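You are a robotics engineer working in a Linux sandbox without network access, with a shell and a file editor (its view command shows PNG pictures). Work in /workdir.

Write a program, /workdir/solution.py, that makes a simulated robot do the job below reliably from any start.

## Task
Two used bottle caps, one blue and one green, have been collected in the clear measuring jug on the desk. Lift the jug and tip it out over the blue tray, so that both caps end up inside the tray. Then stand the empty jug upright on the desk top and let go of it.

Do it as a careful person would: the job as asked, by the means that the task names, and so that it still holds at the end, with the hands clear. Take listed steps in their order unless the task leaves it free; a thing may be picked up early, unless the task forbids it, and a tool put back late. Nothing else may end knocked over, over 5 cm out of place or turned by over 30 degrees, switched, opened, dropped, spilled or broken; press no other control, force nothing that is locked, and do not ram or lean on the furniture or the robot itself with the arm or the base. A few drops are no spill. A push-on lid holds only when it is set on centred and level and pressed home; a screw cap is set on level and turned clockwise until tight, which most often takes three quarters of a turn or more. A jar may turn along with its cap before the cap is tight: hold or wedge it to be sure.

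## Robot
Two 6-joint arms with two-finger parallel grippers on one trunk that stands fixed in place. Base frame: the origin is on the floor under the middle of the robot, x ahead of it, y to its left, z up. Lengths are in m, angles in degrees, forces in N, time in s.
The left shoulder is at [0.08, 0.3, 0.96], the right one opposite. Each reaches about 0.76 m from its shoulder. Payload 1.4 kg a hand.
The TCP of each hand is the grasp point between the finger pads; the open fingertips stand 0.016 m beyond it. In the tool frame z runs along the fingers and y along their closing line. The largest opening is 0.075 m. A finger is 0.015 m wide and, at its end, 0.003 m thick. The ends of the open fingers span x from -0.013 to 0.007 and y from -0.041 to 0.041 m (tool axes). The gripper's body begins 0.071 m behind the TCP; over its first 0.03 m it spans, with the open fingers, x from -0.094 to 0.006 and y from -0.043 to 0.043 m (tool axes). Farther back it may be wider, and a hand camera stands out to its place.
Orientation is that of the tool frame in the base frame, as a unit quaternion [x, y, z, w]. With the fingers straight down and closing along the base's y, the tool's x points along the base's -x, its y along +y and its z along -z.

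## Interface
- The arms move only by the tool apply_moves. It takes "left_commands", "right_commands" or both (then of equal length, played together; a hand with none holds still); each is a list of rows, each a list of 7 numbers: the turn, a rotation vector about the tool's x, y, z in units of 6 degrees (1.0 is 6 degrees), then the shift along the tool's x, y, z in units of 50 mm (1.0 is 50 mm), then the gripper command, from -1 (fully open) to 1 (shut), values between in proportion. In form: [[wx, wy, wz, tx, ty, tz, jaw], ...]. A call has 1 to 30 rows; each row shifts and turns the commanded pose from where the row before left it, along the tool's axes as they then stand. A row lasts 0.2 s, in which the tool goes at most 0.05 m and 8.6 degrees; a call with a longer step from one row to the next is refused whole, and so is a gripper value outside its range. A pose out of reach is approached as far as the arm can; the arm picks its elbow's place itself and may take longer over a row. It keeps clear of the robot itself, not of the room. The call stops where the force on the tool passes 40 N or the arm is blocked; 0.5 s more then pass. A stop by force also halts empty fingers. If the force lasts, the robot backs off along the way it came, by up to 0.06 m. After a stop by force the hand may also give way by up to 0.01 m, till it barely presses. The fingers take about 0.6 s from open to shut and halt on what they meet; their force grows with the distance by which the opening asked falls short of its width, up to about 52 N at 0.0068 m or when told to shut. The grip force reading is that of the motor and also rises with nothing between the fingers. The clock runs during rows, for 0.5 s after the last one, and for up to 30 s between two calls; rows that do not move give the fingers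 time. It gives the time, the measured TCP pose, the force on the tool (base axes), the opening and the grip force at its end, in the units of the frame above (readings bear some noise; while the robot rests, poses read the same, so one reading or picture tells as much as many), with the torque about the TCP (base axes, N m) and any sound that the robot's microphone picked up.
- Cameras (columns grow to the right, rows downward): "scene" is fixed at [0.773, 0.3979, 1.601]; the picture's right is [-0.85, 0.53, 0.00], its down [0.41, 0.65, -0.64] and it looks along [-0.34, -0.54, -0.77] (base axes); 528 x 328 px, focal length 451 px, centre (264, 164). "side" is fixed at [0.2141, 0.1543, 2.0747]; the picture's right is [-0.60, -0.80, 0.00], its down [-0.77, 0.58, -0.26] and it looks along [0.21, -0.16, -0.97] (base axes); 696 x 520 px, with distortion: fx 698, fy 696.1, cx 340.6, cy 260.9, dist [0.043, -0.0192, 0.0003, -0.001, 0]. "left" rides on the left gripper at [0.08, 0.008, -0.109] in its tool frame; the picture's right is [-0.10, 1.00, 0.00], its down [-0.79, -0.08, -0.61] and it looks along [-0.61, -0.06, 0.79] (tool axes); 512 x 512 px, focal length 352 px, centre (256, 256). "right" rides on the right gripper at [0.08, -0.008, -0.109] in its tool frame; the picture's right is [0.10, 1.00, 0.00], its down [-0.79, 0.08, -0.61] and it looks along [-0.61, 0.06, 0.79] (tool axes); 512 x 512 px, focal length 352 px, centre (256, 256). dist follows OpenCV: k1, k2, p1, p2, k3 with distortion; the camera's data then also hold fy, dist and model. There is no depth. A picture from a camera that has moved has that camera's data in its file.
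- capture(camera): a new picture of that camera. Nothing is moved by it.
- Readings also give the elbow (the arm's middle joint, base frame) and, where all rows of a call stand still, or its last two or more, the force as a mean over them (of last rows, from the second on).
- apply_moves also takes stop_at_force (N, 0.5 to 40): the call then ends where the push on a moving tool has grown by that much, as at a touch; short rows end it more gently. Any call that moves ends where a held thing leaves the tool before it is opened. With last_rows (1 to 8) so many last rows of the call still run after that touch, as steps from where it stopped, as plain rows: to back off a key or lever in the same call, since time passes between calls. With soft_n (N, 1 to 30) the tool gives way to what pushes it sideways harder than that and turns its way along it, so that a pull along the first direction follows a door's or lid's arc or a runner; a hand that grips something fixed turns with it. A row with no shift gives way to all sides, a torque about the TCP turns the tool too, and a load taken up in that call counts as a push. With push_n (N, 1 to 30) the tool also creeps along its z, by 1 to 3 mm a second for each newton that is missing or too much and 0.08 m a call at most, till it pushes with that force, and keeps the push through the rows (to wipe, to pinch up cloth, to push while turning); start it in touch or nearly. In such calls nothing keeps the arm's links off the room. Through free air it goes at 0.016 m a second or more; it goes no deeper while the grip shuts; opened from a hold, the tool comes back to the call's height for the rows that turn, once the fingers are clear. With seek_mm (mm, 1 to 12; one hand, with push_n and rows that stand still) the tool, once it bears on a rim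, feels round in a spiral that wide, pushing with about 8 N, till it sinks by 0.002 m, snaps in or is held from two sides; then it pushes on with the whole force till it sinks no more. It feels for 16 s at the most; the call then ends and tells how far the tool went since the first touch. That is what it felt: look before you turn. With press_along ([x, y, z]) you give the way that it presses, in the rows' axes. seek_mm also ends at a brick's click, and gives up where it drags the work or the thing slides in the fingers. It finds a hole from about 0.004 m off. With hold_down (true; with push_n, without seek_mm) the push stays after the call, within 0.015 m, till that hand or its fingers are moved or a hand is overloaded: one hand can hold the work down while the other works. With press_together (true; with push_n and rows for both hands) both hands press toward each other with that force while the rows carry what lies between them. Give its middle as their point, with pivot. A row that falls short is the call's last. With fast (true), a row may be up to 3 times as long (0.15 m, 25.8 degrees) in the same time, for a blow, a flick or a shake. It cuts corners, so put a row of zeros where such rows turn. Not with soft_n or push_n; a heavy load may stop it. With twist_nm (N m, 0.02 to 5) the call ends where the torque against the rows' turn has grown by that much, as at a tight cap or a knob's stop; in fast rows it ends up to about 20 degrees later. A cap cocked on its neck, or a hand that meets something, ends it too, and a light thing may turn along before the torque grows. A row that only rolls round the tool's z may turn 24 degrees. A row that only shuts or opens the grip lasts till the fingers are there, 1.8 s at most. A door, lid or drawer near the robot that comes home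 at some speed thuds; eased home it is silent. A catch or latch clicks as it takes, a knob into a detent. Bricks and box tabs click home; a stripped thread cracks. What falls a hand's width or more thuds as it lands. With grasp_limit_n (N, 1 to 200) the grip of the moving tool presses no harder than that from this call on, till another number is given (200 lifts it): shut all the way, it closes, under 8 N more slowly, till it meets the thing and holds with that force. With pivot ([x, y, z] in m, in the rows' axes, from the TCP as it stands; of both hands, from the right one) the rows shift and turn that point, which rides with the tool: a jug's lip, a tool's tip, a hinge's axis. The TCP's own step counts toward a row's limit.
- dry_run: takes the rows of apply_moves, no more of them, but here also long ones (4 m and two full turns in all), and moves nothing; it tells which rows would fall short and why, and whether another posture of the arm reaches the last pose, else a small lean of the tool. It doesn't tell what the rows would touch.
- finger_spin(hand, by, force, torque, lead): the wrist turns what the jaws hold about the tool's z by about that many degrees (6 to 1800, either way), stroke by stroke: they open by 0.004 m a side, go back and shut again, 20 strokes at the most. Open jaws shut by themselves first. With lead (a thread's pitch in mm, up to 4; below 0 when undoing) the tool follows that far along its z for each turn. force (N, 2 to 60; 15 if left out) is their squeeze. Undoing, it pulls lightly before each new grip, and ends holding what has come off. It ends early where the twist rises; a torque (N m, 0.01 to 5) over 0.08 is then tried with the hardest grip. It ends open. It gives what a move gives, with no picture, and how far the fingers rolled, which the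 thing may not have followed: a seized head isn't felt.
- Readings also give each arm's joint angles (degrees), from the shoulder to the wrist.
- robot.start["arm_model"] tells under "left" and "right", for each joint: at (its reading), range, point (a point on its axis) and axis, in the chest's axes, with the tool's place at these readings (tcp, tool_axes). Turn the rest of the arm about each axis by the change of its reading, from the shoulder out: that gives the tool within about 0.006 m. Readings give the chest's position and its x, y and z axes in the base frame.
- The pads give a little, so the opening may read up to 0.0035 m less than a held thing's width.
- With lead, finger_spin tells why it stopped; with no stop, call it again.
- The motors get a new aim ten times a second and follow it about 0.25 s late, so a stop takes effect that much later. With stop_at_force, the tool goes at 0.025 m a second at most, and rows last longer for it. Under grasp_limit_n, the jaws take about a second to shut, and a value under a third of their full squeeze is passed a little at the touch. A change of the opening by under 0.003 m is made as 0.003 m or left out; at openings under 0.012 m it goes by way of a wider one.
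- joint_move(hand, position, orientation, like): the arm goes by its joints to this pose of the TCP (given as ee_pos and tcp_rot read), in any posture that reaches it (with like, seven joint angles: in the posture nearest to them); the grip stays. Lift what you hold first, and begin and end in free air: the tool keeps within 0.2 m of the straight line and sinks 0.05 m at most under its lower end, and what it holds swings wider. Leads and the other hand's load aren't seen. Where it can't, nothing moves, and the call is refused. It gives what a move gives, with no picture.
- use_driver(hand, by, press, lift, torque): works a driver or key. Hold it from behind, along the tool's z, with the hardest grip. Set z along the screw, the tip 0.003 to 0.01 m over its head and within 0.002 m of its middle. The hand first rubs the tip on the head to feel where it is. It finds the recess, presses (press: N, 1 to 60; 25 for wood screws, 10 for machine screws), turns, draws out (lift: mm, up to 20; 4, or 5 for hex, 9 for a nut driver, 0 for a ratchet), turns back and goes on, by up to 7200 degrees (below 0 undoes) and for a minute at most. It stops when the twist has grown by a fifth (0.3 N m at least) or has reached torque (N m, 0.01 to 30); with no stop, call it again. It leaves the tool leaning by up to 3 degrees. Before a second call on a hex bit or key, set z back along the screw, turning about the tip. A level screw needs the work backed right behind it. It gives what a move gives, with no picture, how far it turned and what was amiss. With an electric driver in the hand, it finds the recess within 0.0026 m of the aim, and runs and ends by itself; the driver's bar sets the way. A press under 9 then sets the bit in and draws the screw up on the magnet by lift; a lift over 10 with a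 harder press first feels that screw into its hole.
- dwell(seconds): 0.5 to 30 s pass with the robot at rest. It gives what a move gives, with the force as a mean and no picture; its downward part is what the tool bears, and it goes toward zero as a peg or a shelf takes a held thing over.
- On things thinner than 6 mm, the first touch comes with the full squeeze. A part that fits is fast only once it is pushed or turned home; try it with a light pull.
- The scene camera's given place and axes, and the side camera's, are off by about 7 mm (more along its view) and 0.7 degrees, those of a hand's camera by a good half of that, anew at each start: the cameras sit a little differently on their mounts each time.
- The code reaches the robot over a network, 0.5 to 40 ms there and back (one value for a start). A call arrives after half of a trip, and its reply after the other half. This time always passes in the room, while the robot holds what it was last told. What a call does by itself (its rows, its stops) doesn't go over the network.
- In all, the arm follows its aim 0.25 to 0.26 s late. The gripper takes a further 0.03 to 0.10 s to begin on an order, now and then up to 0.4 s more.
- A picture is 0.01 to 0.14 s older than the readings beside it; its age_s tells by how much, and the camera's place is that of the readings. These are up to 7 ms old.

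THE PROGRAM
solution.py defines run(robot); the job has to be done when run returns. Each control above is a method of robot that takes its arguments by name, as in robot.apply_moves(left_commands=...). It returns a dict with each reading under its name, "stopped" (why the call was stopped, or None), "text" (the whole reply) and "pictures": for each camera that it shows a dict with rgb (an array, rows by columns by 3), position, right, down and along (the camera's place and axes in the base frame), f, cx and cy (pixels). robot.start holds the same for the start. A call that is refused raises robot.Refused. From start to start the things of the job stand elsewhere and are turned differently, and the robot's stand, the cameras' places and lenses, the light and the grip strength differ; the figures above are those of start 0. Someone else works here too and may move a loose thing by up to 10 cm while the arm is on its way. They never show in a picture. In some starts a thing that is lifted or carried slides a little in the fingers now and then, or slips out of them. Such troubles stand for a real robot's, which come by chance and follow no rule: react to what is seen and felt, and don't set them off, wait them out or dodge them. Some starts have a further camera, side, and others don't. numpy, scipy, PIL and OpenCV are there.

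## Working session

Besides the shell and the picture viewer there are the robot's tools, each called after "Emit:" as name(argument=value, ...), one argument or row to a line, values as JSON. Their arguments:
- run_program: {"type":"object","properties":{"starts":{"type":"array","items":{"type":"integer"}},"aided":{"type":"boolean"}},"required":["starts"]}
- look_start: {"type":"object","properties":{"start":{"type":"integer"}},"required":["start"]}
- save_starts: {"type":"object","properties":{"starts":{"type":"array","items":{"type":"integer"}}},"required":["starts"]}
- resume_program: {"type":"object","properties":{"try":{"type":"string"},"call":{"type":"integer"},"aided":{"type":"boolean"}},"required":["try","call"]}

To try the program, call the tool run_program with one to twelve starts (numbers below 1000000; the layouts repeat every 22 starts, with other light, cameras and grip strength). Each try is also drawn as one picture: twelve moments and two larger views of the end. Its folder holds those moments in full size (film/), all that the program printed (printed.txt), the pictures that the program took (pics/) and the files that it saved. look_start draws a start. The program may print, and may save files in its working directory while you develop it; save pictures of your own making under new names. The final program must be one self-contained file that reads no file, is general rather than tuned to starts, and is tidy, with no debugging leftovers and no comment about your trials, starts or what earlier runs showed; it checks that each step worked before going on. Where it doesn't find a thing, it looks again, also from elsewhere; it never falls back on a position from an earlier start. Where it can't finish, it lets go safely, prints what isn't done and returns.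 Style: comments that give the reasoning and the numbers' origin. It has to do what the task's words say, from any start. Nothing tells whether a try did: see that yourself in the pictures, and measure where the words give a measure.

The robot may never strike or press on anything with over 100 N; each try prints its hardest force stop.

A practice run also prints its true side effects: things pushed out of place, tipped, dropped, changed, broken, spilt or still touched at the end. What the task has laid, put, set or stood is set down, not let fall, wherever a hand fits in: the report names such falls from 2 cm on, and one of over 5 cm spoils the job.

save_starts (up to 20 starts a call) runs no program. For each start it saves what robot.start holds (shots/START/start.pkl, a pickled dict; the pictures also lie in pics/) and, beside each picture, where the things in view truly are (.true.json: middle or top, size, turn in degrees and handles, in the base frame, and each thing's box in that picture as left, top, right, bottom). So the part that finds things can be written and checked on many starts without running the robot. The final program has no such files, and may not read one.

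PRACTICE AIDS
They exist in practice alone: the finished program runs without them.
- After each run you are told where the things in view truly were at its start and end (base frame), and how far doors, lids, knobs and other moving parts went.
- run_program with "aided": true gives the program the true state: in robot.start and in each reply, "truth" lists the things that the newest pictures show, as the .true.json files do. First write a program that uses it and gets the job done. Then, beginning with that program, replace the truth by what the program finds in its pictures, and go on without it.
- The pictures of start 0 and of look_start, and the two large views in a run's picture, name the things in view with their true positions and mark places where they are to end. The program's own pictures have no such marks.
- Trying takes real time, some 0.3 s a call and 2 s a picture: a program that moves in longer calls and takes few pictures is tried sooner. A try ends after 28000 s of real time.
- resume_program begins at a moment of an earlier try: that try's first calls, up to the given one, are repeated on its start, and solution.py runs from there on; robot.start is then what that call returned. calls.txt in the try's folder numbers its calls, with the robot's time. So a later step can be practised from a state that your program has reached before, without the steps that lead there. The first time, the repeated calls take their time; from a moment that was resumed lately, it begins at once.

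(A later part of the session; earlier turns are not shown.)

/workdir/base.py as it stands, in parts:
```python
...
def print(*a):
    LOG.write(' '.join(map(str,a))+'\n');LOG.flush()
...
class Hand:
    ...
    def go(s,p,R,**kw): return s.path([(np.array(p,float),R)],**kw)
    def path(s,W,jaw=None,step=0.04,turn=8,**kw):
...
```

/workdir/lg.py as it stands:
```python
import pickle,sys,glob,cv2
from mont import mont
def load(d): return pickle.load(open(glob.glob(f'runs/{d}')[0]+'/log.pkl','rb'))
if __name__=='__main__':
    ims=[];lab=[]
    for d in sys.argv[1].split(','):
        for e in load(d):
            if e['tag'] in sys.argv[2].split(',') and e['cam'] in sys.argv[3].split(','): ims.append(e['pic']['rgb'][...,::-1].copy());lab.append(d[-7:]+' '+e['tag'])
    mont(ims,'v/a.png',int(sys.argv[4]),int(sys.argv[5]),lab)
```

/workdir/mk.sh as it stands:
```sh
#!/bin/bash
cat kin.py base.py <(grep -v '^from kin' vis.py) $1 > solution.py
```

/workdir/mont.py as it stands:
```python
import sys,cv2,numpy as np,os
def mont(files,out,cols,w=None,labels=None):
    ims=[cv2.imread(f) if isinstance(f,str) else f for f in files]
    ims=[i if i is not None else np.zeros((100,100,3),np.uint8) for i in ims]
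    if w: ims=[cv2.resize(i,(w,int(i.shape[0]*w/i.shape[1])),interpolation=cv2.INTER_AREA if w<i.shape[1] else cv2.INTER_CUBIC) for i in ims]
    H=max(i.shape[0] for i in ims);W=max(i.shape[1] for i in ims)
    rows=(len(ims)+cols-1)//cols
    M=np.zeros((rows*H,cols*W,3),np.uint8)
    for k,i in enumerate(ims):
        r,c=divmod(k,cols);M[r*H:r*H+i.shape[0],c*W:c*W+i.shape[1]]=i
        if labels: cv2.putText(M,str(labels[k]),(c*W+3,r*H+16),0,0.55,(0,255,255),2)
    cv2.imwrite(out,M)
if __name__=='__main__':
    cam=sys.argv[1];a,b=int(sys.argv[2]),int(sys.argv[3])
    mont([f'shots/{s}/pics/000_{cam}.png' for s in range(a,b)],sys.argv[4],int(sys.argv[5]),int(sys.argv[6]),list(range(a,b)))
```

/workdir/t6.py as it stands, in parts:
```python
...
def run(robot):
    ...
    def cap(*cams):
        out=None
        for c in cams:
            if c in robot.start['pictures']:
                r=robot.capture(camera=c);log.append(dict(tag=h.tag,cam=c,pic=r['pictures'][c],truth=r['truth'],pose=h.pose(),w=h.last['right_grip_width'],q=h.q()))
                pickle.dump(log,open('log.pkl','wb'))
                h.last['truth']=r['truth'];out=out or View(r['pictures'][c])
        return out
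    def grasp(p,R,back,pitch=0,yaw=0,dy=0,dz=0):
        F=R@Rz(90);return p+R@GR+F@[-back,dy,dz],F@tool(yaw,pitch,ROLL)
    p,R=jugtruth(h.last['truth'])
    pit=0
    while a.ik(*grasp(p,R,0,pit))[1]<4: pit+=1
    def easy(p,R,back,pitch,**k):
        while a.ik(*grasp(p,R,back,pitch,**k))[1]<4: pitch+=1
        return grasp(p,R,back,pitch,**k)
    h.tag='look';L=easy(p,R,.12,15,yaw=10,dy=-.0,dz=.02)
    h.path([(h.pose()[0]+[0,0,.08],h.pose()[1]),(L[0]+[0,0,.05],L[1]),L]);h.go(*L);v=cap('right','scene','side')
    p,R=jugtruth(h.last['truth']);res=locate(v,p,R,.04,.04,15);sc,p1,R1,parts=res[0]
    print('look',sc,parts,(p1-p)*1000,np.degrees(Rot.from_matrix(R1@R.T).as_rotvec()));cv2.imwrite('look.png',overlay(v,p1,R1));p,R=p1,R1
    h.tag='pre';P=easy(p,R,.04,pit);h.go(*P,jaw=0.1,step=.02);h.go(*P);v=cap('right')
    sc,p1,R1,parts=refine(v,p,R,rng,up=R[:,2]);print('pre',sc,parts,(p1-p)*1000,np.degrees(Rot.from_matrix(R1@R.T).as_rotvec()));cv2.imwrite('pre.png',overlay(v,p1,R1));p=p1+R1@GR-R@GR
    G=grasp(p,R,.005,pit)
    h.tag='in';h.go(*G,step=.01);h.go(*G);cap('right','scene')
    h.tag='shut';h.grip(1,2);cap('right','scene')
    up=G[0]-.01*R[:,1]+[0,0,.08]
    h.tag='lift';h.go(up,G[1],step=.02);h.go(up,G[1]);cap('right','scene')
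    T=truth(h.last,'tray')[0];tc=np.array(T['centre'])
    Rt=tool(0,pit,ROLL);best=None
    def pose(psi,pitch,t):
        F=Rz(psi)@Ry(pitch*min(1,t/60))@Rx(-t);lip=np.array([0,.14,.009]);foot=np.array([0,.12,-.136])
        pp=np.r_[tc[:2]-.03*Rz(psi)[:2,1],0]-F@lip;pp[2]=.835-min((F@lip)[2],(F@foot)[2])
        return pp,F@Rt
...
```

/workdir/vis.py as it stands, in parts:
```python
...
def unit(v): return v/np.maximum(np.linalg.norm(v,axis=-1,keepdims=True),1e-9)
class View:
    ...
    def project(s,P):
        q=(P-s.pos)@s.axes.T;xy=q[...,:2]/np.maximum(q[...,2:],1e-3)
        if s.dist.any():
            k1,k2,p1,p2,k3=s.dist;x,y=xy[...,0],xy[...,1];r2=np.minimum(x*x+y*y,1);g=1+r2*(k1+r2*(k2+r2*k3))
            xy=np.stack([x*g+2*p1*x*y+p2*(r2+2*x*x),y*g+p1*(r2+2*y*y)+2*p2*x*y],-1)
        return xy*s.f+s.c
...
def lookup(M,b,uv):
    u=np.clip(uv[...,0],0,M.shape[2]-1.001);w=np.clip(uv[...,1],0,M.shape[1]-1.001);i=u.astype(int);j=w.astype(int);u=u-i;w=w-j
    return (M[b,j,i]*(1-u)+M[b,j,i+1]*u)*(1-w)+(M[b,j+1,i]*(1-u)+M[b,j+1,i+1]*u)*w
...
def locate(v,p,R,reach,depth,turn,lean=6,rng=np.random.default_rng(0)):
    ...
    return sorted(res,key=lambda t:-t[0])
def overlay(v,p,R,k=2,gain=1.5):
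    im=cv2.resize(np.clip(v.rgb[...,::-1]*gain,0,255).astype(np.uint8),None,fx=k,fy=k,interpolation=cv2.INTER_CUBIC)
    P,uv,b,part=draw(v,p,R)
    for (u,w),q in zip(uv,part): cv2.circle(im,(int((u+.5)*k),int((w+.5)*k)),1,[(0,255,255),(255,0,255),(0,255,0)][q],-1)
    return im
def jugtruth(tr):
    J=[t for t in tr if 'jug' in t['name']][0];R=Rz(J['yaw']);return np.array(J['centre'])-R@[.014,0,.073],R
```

View /workdir/v/a.png

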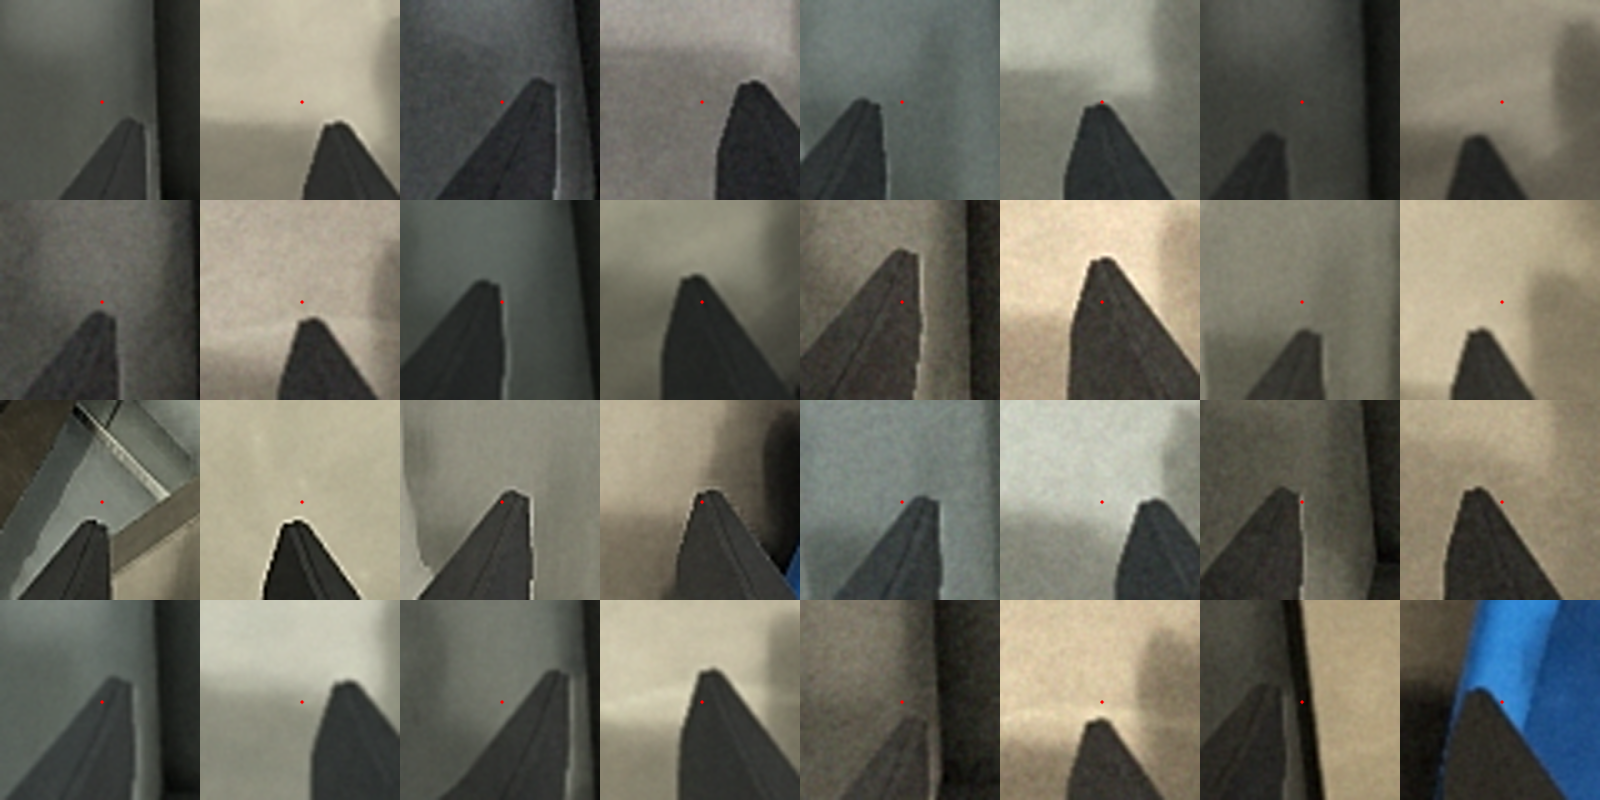

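```bash
cd /workdir && cat > ft.py <<'E'
import pickle,sys,glob
from vis import *
from mont import mont
np.set_printoptions(precision=1,suppress=True,linewidth=200)
FINGER=np.array([[6,9.5,-4],[6,2.2,16],[6,0,16],[-4,0,16],[-17.5,0,1]])/1000
GRID=np.stack(np.meshgrid(np.arange(-12,12.1,.5),np.arange(-12,12.1,.5),np.arange(-10,10.1,1.)),-1).reshape(-1,3)/1000
def finger_votes(v,p,R,w):
    lum=cv2.GaussianBlur(np.log(v.rgb.mean(2)+10),(0,0),1);gy,gx=np.gradient(lum);total=0
    for k in(-1,1):
        L=(FINGER+[0,w/2,0])*[1,k,1]@R.T+p
        for a,b,n in zip(L,L[1:],(14,2,8,8)):
            d=v.project(b)-v.project(a);nx,ny=k*unit(np.array([-d[1],d[0]]))
            M=np.tanh((gx*nx+gy*ny)/.15)[None]
            P=a+np.outer((np.arange(n)+.5)/n,b-a)
            total=total+lookup(M,0,v.project(P-(GRID@v.axes)[:,None])).sum(1)
    return total/64
if __name__=='__main__':
  ims=[];all=[]
  for s in range(40):
    st=pickle.load(open(f'shots/{s}/start.pkl','rb'))
    for side in('right','left'):
        v=View(st['pictures'][side]);p=np.array(st[side+'_ee_pos']);R=Rot.from_quat(st[side+'_tcp_rot']).as_matrix()
        t=finger_votes(v,p,R,.075);o=GRID[t.argmax()];all.append(np.r_[o@v.axes@R*1000,t.max()])
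        if s<16 and side=='right':
          v.pos=v.pos+o@v.axes
          for k in(-1,1):
            uv=v.project((FINGER+[0,.0375,0])*[1,k,1]@R.T+p);u,w=uv[1].round().astype(int)
            im=cv2.resize(np.clip(v.rgb[w-10:w+50,u-30:u+30,::-1]*1.5,0,255).astype(np.uint8),None,fx=4,fy=4,interpolation=cv2.INTER_CUBIC)
            cv2.polylines(im,[((uv-[u-30,w-10]+.5)*4).astype(np.int32)],False,(0,0,255));ims.append(im)
  all=np.array(all);print(all.mean(0),all.std(0),np.sort(all[:,3]*10)[:12],np.abs(all).max(0))
  mont(ims,'v/a.png',8,200)
  for d in sorted(glob.glob('runs/007*')):
    out=[]
    for e in pickle.load(open(d+'/log.pkl','rb')):
        if e['cam']=='right' and e['tag'] in('over','look','pre','end'):
            v=View(e['pic']);t=finger_votes(v,*e['pose'],e['w']);out.append(np.r_[GRID[t.argmax()]*1000,t.max()*10])
    print(d[-8:],*out)
E
time python ft.py
```

```text
[0.6 0.  0.4 0.7] [3.5 3.2 4.1 0.1] [4.  4.  4.  4.5 4.6 4.7 5.1 5.2 5.4 5.5 5.5 5.6] [ 7.7  7.2 10.7  0.8]
7_start0 [-4.  -3.5  1.   7.3] [-4.  -3.   1.   7.5] [-4.  -3.   3.   7.3] [-4.5 -3.   1.   7.3]
_start10 [-4.5 -0.5  7.   6.6] [-4.5  0.   6.   7.9] [-4.5 -0.5  8.   7.3] [-4.5  0.   6.   7.3]
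_start13 [ -3.5   4.  -10.    6.8] [ -4.    3.  -10.    5.8] [ -4.    3.  -10.    6.8] [ -4.    5.  -10.    7.1]
_start15 [3.5 1.5 2.  7.2] [4.  1.5 2.  7.9] [4.  1.  3.  6.8] [3.5 1.5 2.  7.3]
7_start2 [ 2.5 -1.   6.   7.2] [ 2.  -1.   6.   7.5] [ 2. -1.  7.  7.] [ 2.  -1.   6.   7.3]
_start21 [ 0.5  0.  -5.   7.5] [ 0.   0.  -4.   7.8] [ 0.   0.5 -3.   7.2] [ 0.5  1.  -5.   7.3]
7_start4 [-1.  -2.5  3.   7.1] [-0.5 -2.5  3.   7.3] [ 0.  -3.   4.   7.6] [-1.  -2.   3.   7.1]
7_start5 [1.  2.5 2.  7.3] [1.  2.5 2.  6.9] [1.  1.  3.  6.6] [1.  2.  2.  7.5]
7_start8 [ 0.  -2.   0.   7.3] [ 0.  -2.   0.   7.3] [ 0.  -1.5  1.   7.5] [ 0.5 -2.5  1.   7.5]
7_start9 [-2.   1.5 -1.   7.3] [-1.5  1.5 -2.   7.8] [-2.   1.5 -2.   7.3] [-1.5  1.5 -1.   7.4]
real	0m46.156s
user	0m41.811s
sys	0m3.821s
```

View /workdir/v/a.png

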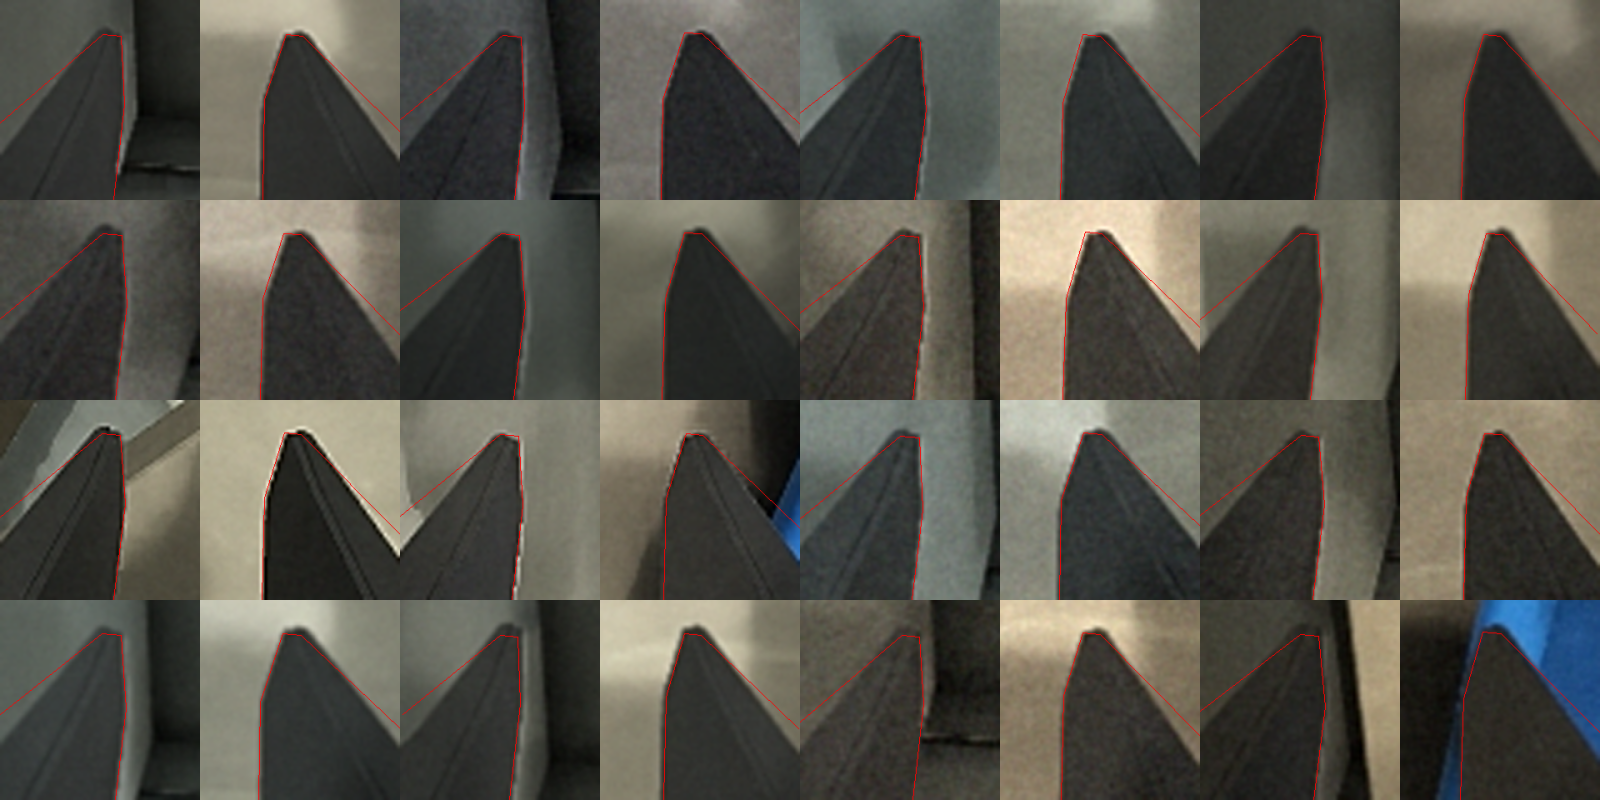

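```bash
cd /workdir && cat > ft2.py <<'E'
import ft,pickle,glob
from vis import *
from scipy.optimize import minimize
np.set_printoptions(precision=2,suppress=True,linewidth=200)
ft.GRID=np.stack(np.meshgrid(np.arange(-9,9.1,.5),np.arange(-9,9.1,.5),np.arange(-16,16.1,1.)),-1).reshape(-1,3)/1000
ft.FINGER[0,1]=.0058
D=[]
for d in sorted(glob.glob('runs/007*')):
    for e in pickle.load(open(d+'/log.pkl','rb')):
        if e['cam']=='right' and e['tag'] in('look','pre'):
            v=View(e['pic']);t=ft.finger_votes(v,*e['pose'],e['w']);o=ft.GRID[t.argmax()];print(d[-8:],e['tag'],e['w'],o*1000,t.max().round(2));v.pos=v.pos+o@v.axes
            lum=cv2.GaussianBlur(np.log(v.rgb.mean(2)+10),(0,0),1);D.append((v,e['pose'],e['w'],np.gradient(lum)))
for seg in range(4):
  for fr in (.2,.8):
    out=[]
    for k in(-1,1):
      r=[]
      for v,(p,R),w,(gy,gx) in D:
        L=(ft.FINGER+[0,w/2,0])*[1,k,1]@R.T+p;a,b=v.project(L[seg:seg+2]);d=b-a;n=k*unit(np.array([-d[1],d[0]]));t=np.arange(-5,5,.1)
        r.append(t[lookup((gx*n[0]+gy*n[1])[None],0,a+d*fr+np.outer(t,n)).argmax()])
      out+=[np.median(r[::2]),np.median(r[1::2])]
    print(seg,fr,np.array(out))
E
python ft2.py
```

```text
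7_start0 look 0.075 [-4.  -2.5  2. ] 0.92
7_start0 pre 0.0342 [-4.  -2.5  5. ] 0.96
_start10 look 0.0749 [-4.5  0.5  7. ] 0.95
_start10 pre 0.0338 [-5.   0.5  8. ] 0.93
_start13 look 0.075 [ -4.   6. -10.] 0.86
_start13 pre 0.0337 [-4.  6. -8.] 0.91
_start15 look 0.0751 [3.5 2.  3. ] 0.96
_start15 pre 0.034 [3.5 1.5 5. ] 0.94
7_start2 look 0.075 [ 2.  -0.5  8. ] 0.95
7_start2 pre 0.0335 [ 2.  -0.5  9. ] 0.93
_start21 look 0.0751 [ 0.  1. -3.] 0.96
_start21 pre 0.0337 [0.  0.5 0. ] 0.95
7_start4 look 0.075 [-1. -2.  5.] 0.94
7_start4 pre 0.0333 [ 0.  -2.5  7. ] 0.94
7_start5 look 0.0749 [1. 3. 3.] 0.85
7_start5 pre 0.0342 [1.  2.5 5. ] 0.93
7_start8 look 0.0751 [ 0.  -1.5  2. ] 0.93
7_start8 pre 0.034 [ 0.  -1.5  4. ] 0.93
7_start9 look 0.075 [-1.5  2.   0. ] 0.92
7_start9 pre 0.0336 [-2.   1.5  2. ] 0.92
0 0.2 [0.6  0.4  0.35 0.25]
0 0.8 [0.55 0.15 0.45 0.2 ]
1 0.2 [-0.05  0.1  -0.5  -0.5 ]
1 0.8 [-0.65 -0.85 -1.45 -1.05]
2 0.2 [ 0.1  -0.05 -0.15 -0.25]
2 0.8 [-0.   -0.2  -0.1   0.05]
3 0.2 [ 1.05 -0.45  0.55  0.45]
3 0.8 [0.6  0.45 0.25 0.45]
```

```bash
cd /workdir && python - <<'E'
s=open('vis.py').read()
s=s.replace("def overlay(",'''FINGER=np.array([[6,5.8,-4],[6,2.2,16],[6,0,16],[-4,0,16],[-17.5,0,1]])/1000
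GRID=np.stack(np.meshgrid(np.arange(-11,11.1,.5),np.arange(-11,11.1,.5),np.arange(-16,16.1,1.)),-1).reshape(-1,3)/1000
def finger_votes(v,p,R,w):
    lum=cv2.GaussianBlur(np.log(v.rgb.mean(2)+10),(0,0),1);gy,gx=np.gradient(lum);total=0
    for k in(-1,1):
        L=(FINGER+[0,w/2+.0002,0])*[1,k,1]@R.T+p
        for a,b,n in zip(L,L[1:],(12,2,6,6)):
            d=v.project(b)-v.project(a);nx,ny=k*unit(np.array([-d[1],d[0]]))
            M=np.tanh((gx*nx+gy*ny)/.15)[None]
            P=a+np.outer((np.arange(n)+.5)/n,b-a)
            total=total+lookup(M,0,v.project(P-(GRID@v.axes)[:,None])).sum(1)
    return total/52
def overlay(''')
open('vis.py','w').write(s)
s=open('t6.py').read()
a=s.index("    h.tag='look'");b=s.index("    G=grasp(p,R,.005")
s=s[:a]+'''    h.tag='look';L=easy(p,R,.13,20,yaw=14,dy=.02,dz=.035)
    h.path([(h.pose()[0]+[0,0,.08],h.pose()[1]),(L[0]+[0,0,.05],L[1]),L]);h.go(*L);v=cap('right','scene','side')
    votes=finger_votes(v,*h.pose(),.075);off=GRID[votes.argmax()];print('mount',off,votes.max());v.pos=v.pos+off@v.axes
    p,R=jugtruth(h.last['truth']);res=locate(v,p,R,.04,.04,15);sc,p1,R1,parts=res[0]
    print('look',sc,np.round(parts,2),(p1-p)*1000,np.degrees(Rot.from_matrix(R1@R.T).as_rotvec()));cv2.imwrite('look.png',overlay(v,p1,R1));p,R=p1,R1
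    h.tag='mid';P=easy(p,R,.07,10,yaw=8,dy=.0,dz=.01);h.go(*P,step=.02);h.go(*P);v=cap('right')
    h.tag='pre';P=easy(p,R,.034,pit);h.go(*P,jaw=0.1,step=.02);h.go(*P);v=cap('right');v.pos=v.pos+off@v.axes
    cv2.imwrite('pre.png',overlay(v,p,R))
'''+s[b:]
open('t6.py','w').write(s)
E
./mk.sh t6.py
```

```text
(no output)
```

Emit:
run_program(
  starts=[0,2,5,8],
  aided=true,
)

```text
start 0: the program ran to its end; ended at 43 s after 50 calls; force stops 0; side effects: none; picture: runs/010_start0/film.png
truly, at the start (base frame, m): measuring jug middle [0.721, -0.014, 0.833], turned -90.0 degrees; plastic tray middle [0.452, -0.026, 0.782], turned -7.0 degrees; used bottle cap middle [0.74, -0.02, 0.77], turned -90.0 degrees; used bottle cap middle [0.7, 0.02, 0.771], turned -90.0 degrees; plaster flake middle [0.659, 0.038, 0.761], turned -90.0 degrees; desk bin pedal middle [0.749, 0.52, 0.789], turned to -0.0 degrees (shut 0.0, open 10.0)
truly, at the end (base frame, m): measuring jug middle [0.707, -0.008, 0.833], turned -77.0 degrees; plastic tray middle [0.452, -0.026, 0.782], turned -7.0 degrees; used bottle cap middle [0.562, 0.043, 0.778], turned -178.0 degrees; used bottle cap middle [0.359, 0.042, 0.769], turned -134.0 degrees; plaster flake middle [0.698, -0.012, 0.76], turned -13.0 degrees; plaster flake middle [0.659, 0.038, 0.761], turned -90.0 degrees; plaster flake middle [0.732, 0.053, 0.761], turned 64.0 degrees; plaster flake middle [0.787, 0.013, 0.761], turned 141.0 degrees; plaster flake middle [0.845, 0.047, 0.761], turned -142.0 degrees; cleaner bottle middle [0.99, -0.02, 0.884], turned -90.0 degrees; lid middle [0.99, -0.02, 0.999], turned -90.0 degrees; hand soap bottle pump middle [1.0, -0.125, 0.918], slid to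 -0.0 (shut 0.0, open 0.013); desk bin pedal middle [0.749, 0.52, 0.789], turned to -0.0 degrees (shut 0.0, open 10.0); hand soap bottle middle [1.0, -0.135, 0.828], turned -90.0 degrees
truly, parts that move: desk bin pedal turns from 0 (shut) to 10 (open) degrees: -0 at the start, -0 to -0 on the way, -0 at the end; hand soap bottle pump slides from 0 (shut) to 13 (open) mm: -0 at the start, -0 to -0 on the way, -0 at the end; green spray bottle trigger turns from 0 (shut) to 20 (open) degrees: -0 at the start, -0 to -0 on the way, -0 at the end

start 2: the program ran to its end; ended at 44 s after 50 calls; force stops 0; side effects: none; picture: runs/010_start2/film.png
truly, at the start (base frame, m): measuring jug middle [0.721, 0.036, 0.833], turned -90.0 degrees; plastic tray middle [0.482, -0.022, 0.782], turned 77.0 degrees; used bottle cap middle [0.74, 0.03, 0.77], turned -90.0 degrees; used bottle cap middle [0.7, 0.07, 0.771], turned -90.0 degrees; grey desk top [0.78, 0.5, 0.76], turned -90.0 degrees; plaster flake middle [0.659, 0.088, 0.761], turned -90.0 degrees; plaster flake middle [0.698, 0.038, 0.76], turned -13.0 degrees; kitchen scale tare button middle [0.604, -0.675, 0.929], slid to -0.0 (shut 0.0, open 0.002); kitchen scale middle [0.69, -0.62, 0.919], turned -90.0 degrees
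truly, at the end (base frame, m): measuring jug middle [0.725, 0.036, 0.833], turned -86.0 degrees; plastic tray middle [0.482, -0.022, 0.782], turned 77.0 degrees; used bottle cap middle [0.411, 0.033, 0.778], turned 167.0 degrees; used bottle cap middle [0.421, -0.083, 0.769], turned 31.0 degrees; grey desk top [0.78, 0.5, 0.76], turned -90.0 degrees; plaster flake middle [0.698, 0.038, 0.76], turned -13.0 degrees; plaster flake middle [0.659, 0.088, 0.761], turned -90.0 degrees; plaster flake middle [0.732, 0.104, 0.761], turned 64.0 degrees; plaster flake middle [0.787, 0.063, 0.761], turned 141.0 degrees; plaster flake middle [0.845, 0.097, 0.761], turned -142.0 degrees; lid middle [0.99, 0.03, 0.999], turned -90.0 degrees; cleaner bottle middle [0.99, 0.03, 0.884], turned -90.0 degrees; hand soap bottle pump middle [1.0, -0.075, 0.918], slid to -0.0 (shut 0.0, open 0.013); hand soap bottle middle [1.0, -0.085, 0.828], turned -90.0 degrees
truly, parts that move: kitchen scale tare button slides from 0 (shut) to 2 (open) mm: -0 at the start, -0 to -0 on the way, -0 at the end; hand soap bottle pump slides from 0 (shut) to 13 (open) mm: -0 at the start, -0 to -0 on the way, -0 at the end

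start 5: the program ran to its end; ended at 46 s after 50 calls; force stops 0; side effects: jug tipped; jug was dropped, not set down; picture: runs/010_start5/film.png
truly, at the start (base frame, m): measuring jug middle [0.771, -0.014, 0.833], turned -90.0 degrees; plastic tray middle [0.512, -0.054, 0.782], turned -121.0 degrees; used bottle cap middle [0.79, -0.02, 0.77], turned -90.0 degrees; used bottle cap middle [0.75, 0.02, 0.771], turned -90.0 degrees; grey desk top [0.83, 0.45, 0.76], turned -90.0 degrees; plaster flake middle [0.709, 0.038, 0.761], turned -90.0 degrees
truly, at the end (base frame, m): measuring jug middle [0.534, -0.062, 0.818], turned -51.0 degrees; plastic tray middle [0.509, -0.054, 0.782], turned -120.0 degrees; used bottle cap middle [0.417, -0.039, 0.778], turned -133.0 degrees; used bottle cap middle [0.6, 0.005, 0.769], turned 24.0 degrees; grey desk top [0.83, 0.45, 0.76], turned -90.0 degrees; plaster flake middle [0.748, -0.012, 0.761], turned -13.0 degrees; plaster flake middle [0.709, 0.038, 0.761], turned -90.0 degrees; plaster flake middle [0.782, 0.054, 0.761], turned 64.0 degrees; plaster flake middle [0.838, 0.013, 0.761], turned 141.0 degrees; plaster flake middle [0.895, 0.047, 0.761], turned -142.0 degrees; cleaner bottle middle [1.04, -0.02, 0.884], turned -90.0 degrees; lid middle [1.04, -0.02, 0.999], turned -90.0 degrees; hand soap bottle pump middle [1.05, -0.125, 0.918], slid to -0.0 (shut 0.0, open 0.013); hand soap bottle middle [1.05, -0.135, 0.828], turned -90.0 degrees
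truly, parts that move: hand soap bottle pump slides from 0 (shut) to 13 (open) mm: -0 at the start, -0 to -0 on the way, -0 at the end

start 8: the program ran to its end; ended at 44 s after 50 calls; force stops 0; side effects: none; picture: runs/010_start8/film.png
truly, at the start (base frame, m): measuring jug middle [0.499, -0.52, 0.833], turned -135.0 degrees; plastic tray middle [0.395, -0.308, 0.782], turned 60.0 degrees; used bottle cap middle [0.509, -0.537, 0.77], turned -135.0 degrees; used bottle cap middle [0.509, -0.481, 0.771], turned -135.0 degrees; grey desk top [0.87, -0.233, 0.76], turned -135.0 degrees; kitchen scale middle [0.014, -0.962, 0.919], turned -135.0 degrees; plaster flake middle [0.493, -0.439, 0.761], turned -135.0 degrees; plaster flake middle [0.566, -0.548, 0.761], turned 96.0 degrees
truly, at the end (base frame, m): measuring jug middle [0.493, -0.5, 0.833], turned -120.0 degrees; plastic tray middle [0.395, -0.308, 0.782], turned 60.0 degrees; used bottle cap middle [0.442, -0.32, 0.769], turned -115.0 degrees; used bottle cap middle [0.477, -0.293, 0.769], turned -5.0 degrees; grey desk top [0.87, -0.233, 0.76], turned -135.0 degrees; plaster flake middle [0.491, -0.438, 0.761], turned -135.0 degrees; plaster flake middle [0.485, -0.503, 0.76], turned -57.0 degrees; plaster flake middle [0.555, -0.48, 0.761], turned 19.0 degrees; plaster flake middle [0.566, -0.548, 0.761], turned 96.0 degrees; plaster flake middle [0.631, -0.564, 0.761], turned 173.0 degrees; lid middle [0.686, -0.714, 0.999], turned -135.0 degrees; cleaner bottle middle [0.686, -0.714, 0.884], turned -135.0 degrees; hand soap bottle pump middle [0.619, -0.796, 0.918], slid to -0.0 (shut 0.0, open 0.013); hand soap bottle middle [0.612, -0.803, 0.828], turned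 -135.0 degrees
truly, parts that move: hand soap bottle pump slides from 0 (shut) to 13 (open) mm: -0 at the start, -0 to -0 on the way, -0 at the end; right desk drawer slides from 0 (shut) to 310 (open) mm: 0 at the start, 0 to 0 on the way, 0 at the end
```

```bash
cd /workdir && for s in 2 5; do sed 's/F \[[^]]*\]//; s/| ray.*//' runs/010_start$s/trace.txt | sed -n '3,4p;8,30p' | cut -c1-200; done;  for s in 0 8; do sed 's/F \[[^]]*\]//; s/| ray.*//' runs/010_start$s/trace.txt | sed -n '3,4p;10,13p;22,25p' | cut -c1-200; done; python - <<'E'
from mont import mont
from lg import load
ims=[];lab=[]
for d in('010_start0','010_start2','010_start5','010_start8'):
    ims+=[f'runs/{d}/look.png',f'runs/{d}/pre.png'];lab+=[d[4:]+' look','pre']
    for e in load(d):
        if e['tag'] in('in','shut','lift') and e['cam']=='right': ims.append(e['pic']['rgb'][...,::-1].copy());lab.append(e['tag'])
mont(ims,'v/a.png',5,400,lab)
E
```

```text
mount [ 0.004 -0.001  0.007] 0.9332703062077748
look 0.5599051481718723 [0.49 0.65 0.72] [ 9.63495968 -0.92010935 -7.04382474] [-2.36378318  2.31892141 -6.51676353]
pre 12.4 [ 0.694 -0.014  0.893] err [ 1.  0. -2.] [-0.  0. -0.] w 0.0335    ## jug [0.721, 0.036, 0.833] y-90 t1 
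in 13.6 [ 0.723 -0.018  0.892] err [-2. -1.  7.] [ 0. -1. -0.] w 0.0335    ## jug [0.721, 0.035, 0.833] y-90 t1 
in 14.3 [ 0.723 -0.018  0.892] err [ 1.  0. -0.] [ 0. -0.  0.] w 0.0335    ## jug [0.721, 0.035, 0.833] y-89 t1 
shut 15.6 [ 0.723 -0.018  0.892] err [ 1. -0. -2.] [ 0.  0. -0.] w 0.0128    ## jug [0.721, 0.033, 0.833] y-87 t1 
lift 17.2 [ 0.713 -0.016  0.972] err [  2.  -3. -34.] [-2.  4.  0.] w 0.0128    ## jug [0.709, 0.027, 0.877] y-87 t4 
lift 17.9 [ 0.713 -0.016  0.972] err [-2. -2. -7.] [-1.  1. -0.] w 0.0128    ## jug [0.708, 0.03, 0.905] y-87 t2 
(np.float64(17.257251283021077), 30, 0)
carry 19.9 [ 0.567 -0.169  0.971] err [ 1.  4. -2.] [ 2. -2. -0.] w 0.0128    ## jug [0.53, -0.121, 0.916] y-51 t6 
carry 20.6 [ 0.567 -0.169  0.971] err [-0.  1.  5.] [ 1. -1.  0.] w 0.0128    ## jug [0.527, -0.125, 0.923] y-50 t4 
tip25 22.1 [ 0.562 -0.161  1.009] err [-1. -4. -5.] [1. 1. 0.] w 0.0128    ## jug [0.534, -0.148, 0.931] y-50 t20 
tip60 24.1 [ 0.536 -0.115  1.007] err [ 1.  1. -5.] [-1.  1. -0.] w 0.0128    ## jug [0.535, -0.139, 0.925] y-43 t56 
tip90 25.8 [ 0.502 -0.056  0.975] err [1. 2. 6.] [ 0. -1.  0.] w 0.0128    ## jug [0.524, -0.109, 0.923] y10 t87 
tip100 27.1 [ 0.489 -0.035  0.974] err [-0. -1.  1.] [-0. -0. -0.] w 0.0128    ## jug [0.515, -0.099, 0.928] y71 t97 
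tip110 28.4 [ 0.477 -0.014  0.97 ] err [-1. -2. -4.] [-1.  0.  0.] w 0.0128   ['heard: thud'] ## jug [0.505, -0.085, 0.93] y93 t107 
tip120 29.7 [0.466 0.006 0.961] err [ 0.  1. -0.] [ 0. -0.  0.] w 0.0128    ## jug [0.499, -0.067, 0.937] y104 t116 
back 33.9 [ 0.567 -0.169  0.971] err [-1.  3.  7.] [ 0. -1. -0.] w 0.0127    ## jug [0.526, -0.123, 0.925] y-50 t4 
ret 35.8 [ 0.713 -0.016  0.972] err [-3. -2.  2.] [-1.  1.  1.] w 0.0127    ## jug [0.706, 0.031, 0.917] y-86 t1 
ret 36.5 [ 0.713 -0.016  0.972] err [ 2. -1. -1.] [-0.  0. -0.] w 0.0127    ## jug [0.713, 0.032, 0.913] y-87 t1 
down 37.7 [ 0.723 -0.018  0.912] err [ 3.  5. -4.] [-1.  1. -0.] w 0.0127    ## jug [0.723, 0.037, 0.85] y-87 t1 
down 38.6 [ 0.723 -0.018  0.912] err [ 1.  3. -2.] [ 0. -1.  0.] w 0.0127    ## jug [0.72, 0.038, 0.853] y-86 t2 
down 39.7 [ 0.723 -0.018  0.892] err [ 1. -1.  7.] [0. 0. 0.] w 0.0127    ## jug [0.721, 0.033, 0.842] y-87 t2 
down 40.4 [ 0.723 -0.018  0.884] err [ 2. -1.  6.] [ 0. -1. -0.] w 0.0127    ## jug [0.723, 0.033, 0.834] y-87 t2 
open 41.5 [ 0.723 -0.018  0.884] err [ 2. -0. 12.] [ 1. -2.  0.] w 0.0337    ## jug [0.725, 0.036, 0.833] y-86 t1 
mount [0.003  0.0025 0.002 ] 0.912736856526535
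look 0.5570721760600734 [0.4  0.85 0.72] [10.33639192  1.95737245 13.93334162] [-2.07221878  0.01333527 -7.33619491]
pre 12.0 [ 0.739 -0.061  0.912] err [1. 1. 2.] [-0. -0. -0.] w 0.0342    ## jug [0.771, -0.014, 0.833] y-90 t1 
in 13.3 [ 0.767 -0.065  0.912] err [-2.  0.  3.] [ 0. -1. -1.] w 0.0342    ## jug [0.782, -0.015, 0.833] y-79 t1 
in 14.0 [ 0.767 -0.065  0.912] err [-1.  0.  0.] [ 0. -0.  0.] w 0.0342    ## jug [0.782, -0.015, 0.833] y-79 t1 
shut 15.7 [ 0.767 -0.065  0.912] err [ -1.   1. -11.] [-1.  1.  0.] w 0.009    ## jug [0.774, -0.004, 0.836] y-70 t7 
lift 17.5 [ 0.757 -0.064  0.992] err [  0.  -2. -31.] [-2.  3.  0.] w 0.0086    ## jug [0.764, -0.007, 0.894] y-70 t7 
lift 18.3 [ 0.757 -0.064  0.992] err [ -1.  -1. -11.] [-1.  1.  0.] w 0.0086    ## jug [0.765, -0.006, 0.913] y-70 t8 
(np.float64(18.012036709362377), 25, 0)
carry 20.7 [ 0.584 -0.208  0.971] err [ 2.  2. -1.] [ 2. -3. -1.] w 0.0086    ## jug [0.558, -0.147, 0.917] y-37 t15 
carry 21.4 [ 0.584 -0.208  0.971] err [-1.  2.  6.] [ 0. -1.  0.] w 0.0086    ## jug [0.551, -0.15, 0.923] y-37 t14 
tip25 23.2 [ 0.58  -0.2    1.009] err [-2. -4. -3.] [0. 0. 0.] w 0.0086    ## jug [0.554, -0.171, 0.927] y-36 t11 
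tip60 25.3 [ 0.558 -0.152  1.007] err [-0. -0. -4.] [-0.  1.  0.] w 0.0086    ## jug [0.552, -0.163, 0.909] y-25 t46 
tip90 27.1 [ 0.528 -0.089  0.975] err [-1.  1.  6.] [ 0. -1.  0.] w 0.0086    ## jug [0.545, -0.137, 0.897] y5 t76 
tip100 28.4 [ 0.518 -0.067  0.974] err [ 0. -0.  2.] [ 0. -0. -0.] w 0.008    ## jug [0.538, -0.124, 0.898] y15 t84 
tip110 29.8 [ 0.508 -0.045  0.97 ] err [-0. -1. -1.] [ 0. -0.  0.] w 0.008    ## jug [0.534, -0.113, 0.9] y34 t94 
tip120 31.1 [ 0.498 -0.025  0.961] err [-1. -2. -4.] [-0.  1. -0.] w 0.0077    ## jug [0.531, -0.098, 0.896] y50 t102 
back 35.3 [ 0.584 -0.208  0.971] err [-7. 13. 59.] [-23. -15.  -1.] w 0.0  stopped in row 15 (right hand): the held thing left the tool; the commanded pose is now the measured one  ## jug [0.553, -0.0
ret 37.6 [ 0.757 -0.064  0.992] err [-1. -0.  7.] [-0. -1.  0.] w 0.0    ## jug [0.553, -0.054, 0.818] y-38 t86 
ret 38.3 [ 0.757 -0.064  0.992] err [ 0. -1. -1.] [ 0. -0. -0.] w 0.0    ## jug [0.553, -0.054, 0.818] y-38 t86 
down 39.6 [ 0.767 -0.065  0.932] err [-2.  1. -4.] [-0.  1. -0.] w 0.0    ## jug [0.553, -0.054, 0.818] y-38 t86 
down 40.3 [ 0.767 -0.065  0.932] err [ 0.  1. -1.] [0. 0. 0.] w 0.0    ## jug [0.553, -0.054, 0.818] y-38 t86 
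down 41.5 [ 0.767 -0.065  0.912] err [-0.  0.  1.] [-0.  0.  0.] w 0.0    ## jug [0.553, -0.054, 0.818] y-38 t86 
down 42.2 [ 0.767 -0.065  0.904] err [ 2.  0. 10.] [ 0. -1. -0.] w 0.0    ## jug [0.553, -0.054, 0.818] y-38 t86 
open 43.4 [ 0.767 -0.065  0.904] err [ 2.  0. 10.] [ 0. -1. -0.] w 0.0339    ## jug [0.553, -0.054, 0.818] y-38 t86 
mount [-0.0025 -0.0025  0.002 ] 0.930695897802618
look 0.6213064503066881 [0.5  0.78 0.91] [2.78186138 3.51776711 3.3715667 ] [ 0.26870298 -1.56178829 -1.48261449]
in 13.6 [ 0.713 -0.07   0.899] err [ 0.  0. -1.] [-0.  0.  0.] w 0.0342    ## jug [0.721, -0.015, 0.833] y-90 t1 
shut 14.8 [ 0.713 -0.07   0.899] err [ 1. -0. -5.] [-1.  1. -0.] w 0.0106    ## jug [0.715, -0.007, 0.837] y-88 t8 
lift 16.3 [ 0.703 -0.07   0.979] err [  4.  -0. -30.] [-2.  3.  0.] w 0.0105    ## jug [0.707, -0.011, 0.888] y-88 t9 
lift 17.1 [ 0.703 -0.07   0.979] err [-0. -1. -9.] [-1.  1.  0.] w 0.0105    ## jug [0.704, -0.01, 0.911] y-88 t8 
tip120 29.0 [0.434 0.    0.961] err [-0. -1. -2.] [-1. -0. -0.] w 0.0105    ## jug [0.478, -0.066, 0.928] y115 t114 
back 33.2 [ 0.55  -0.165  0.971] err [0. 5. 8.] [ 0. -1. -0.] w 0.0105    ## jug [0.513, -0.108, 0.924] y-51 t8 
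ret 34.9 [ 0.703 -0.07   0.979] err [ 1. -0.  0.] [-0.  1.  0.] w 0.0105    ## jug [0.706, -0.009, 0.922] y-87 t8 
ret 35.6 [ 0.703 -0.07   0.979] err [ 1. -0. -1.] [-0.  0.  0.] w 0.0105    ## jug [0.707, -0.009, 0.921] y-87 t8 
mount [ 0.0005 -0.002   0.001 ] 0.8840582686851637
look 0.58733328504357 [0.45 0.76 0.92] [  4.95824991   5.94580007 -15.69884784] [ 1.45607796  1.23341922 -2.11935829]
in 14.7 [ 0.46  -0.554  0.88 ] err [-0.  0. -2.] [ 0.  0. -0.] w 0.034    ## jug [0.499, -0.52, 0.833] y-135 t1 
shut 15.9 [ 0.46  -0.554  0.88 ] err [-0. -2.  2.] [-1. -1.  0.] w 0.0105    ## jug [0.501, -0.516, 0.836] y-136 t6 
lift 17.3 [ 0.453 -0.546  0.961] err [ -3.   1. -22.] [2. 4. 0.] w 0.0105    ## jug [0.486, -0.503, 0.889] y-136 t10 
lift 18.0 [ 0.453 -0.546  0.961] err [-1.  1. -5.] [0. 1. 0.] w 0.0105    ## jug [0.489, -0.505, 0.906] y-136 t8 
tip120 29.8 [ 0.422 -0.28   0.959] err [1. 0. 2.] [-0. -1. -0.] w 0.0105    ## jug [0.398, -0.359, 0.946] y62 t115 
back 34.1 [ 0.365 -0.475  0.971] err [3. 0. 6.] [-1. -1. -0.] w 0.0105    ## jug [0.374, -0.415, 0.925] y-99 t6 
ret 35.6 [ 0.453 -0.546  0.961] err [ -5.   3. -10.] [1. 2. 0.] w 0.0105    ## jug [0.483, -0.499, 0.903] y-135 t12 
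ret 36.3 [ 0.453 -0.546  0.961] err [ 0. -0. -4.] [1. 1. 0.] w 0.0105    ## jug [0.489, -0.502, 0.91] y-135 t11 
```

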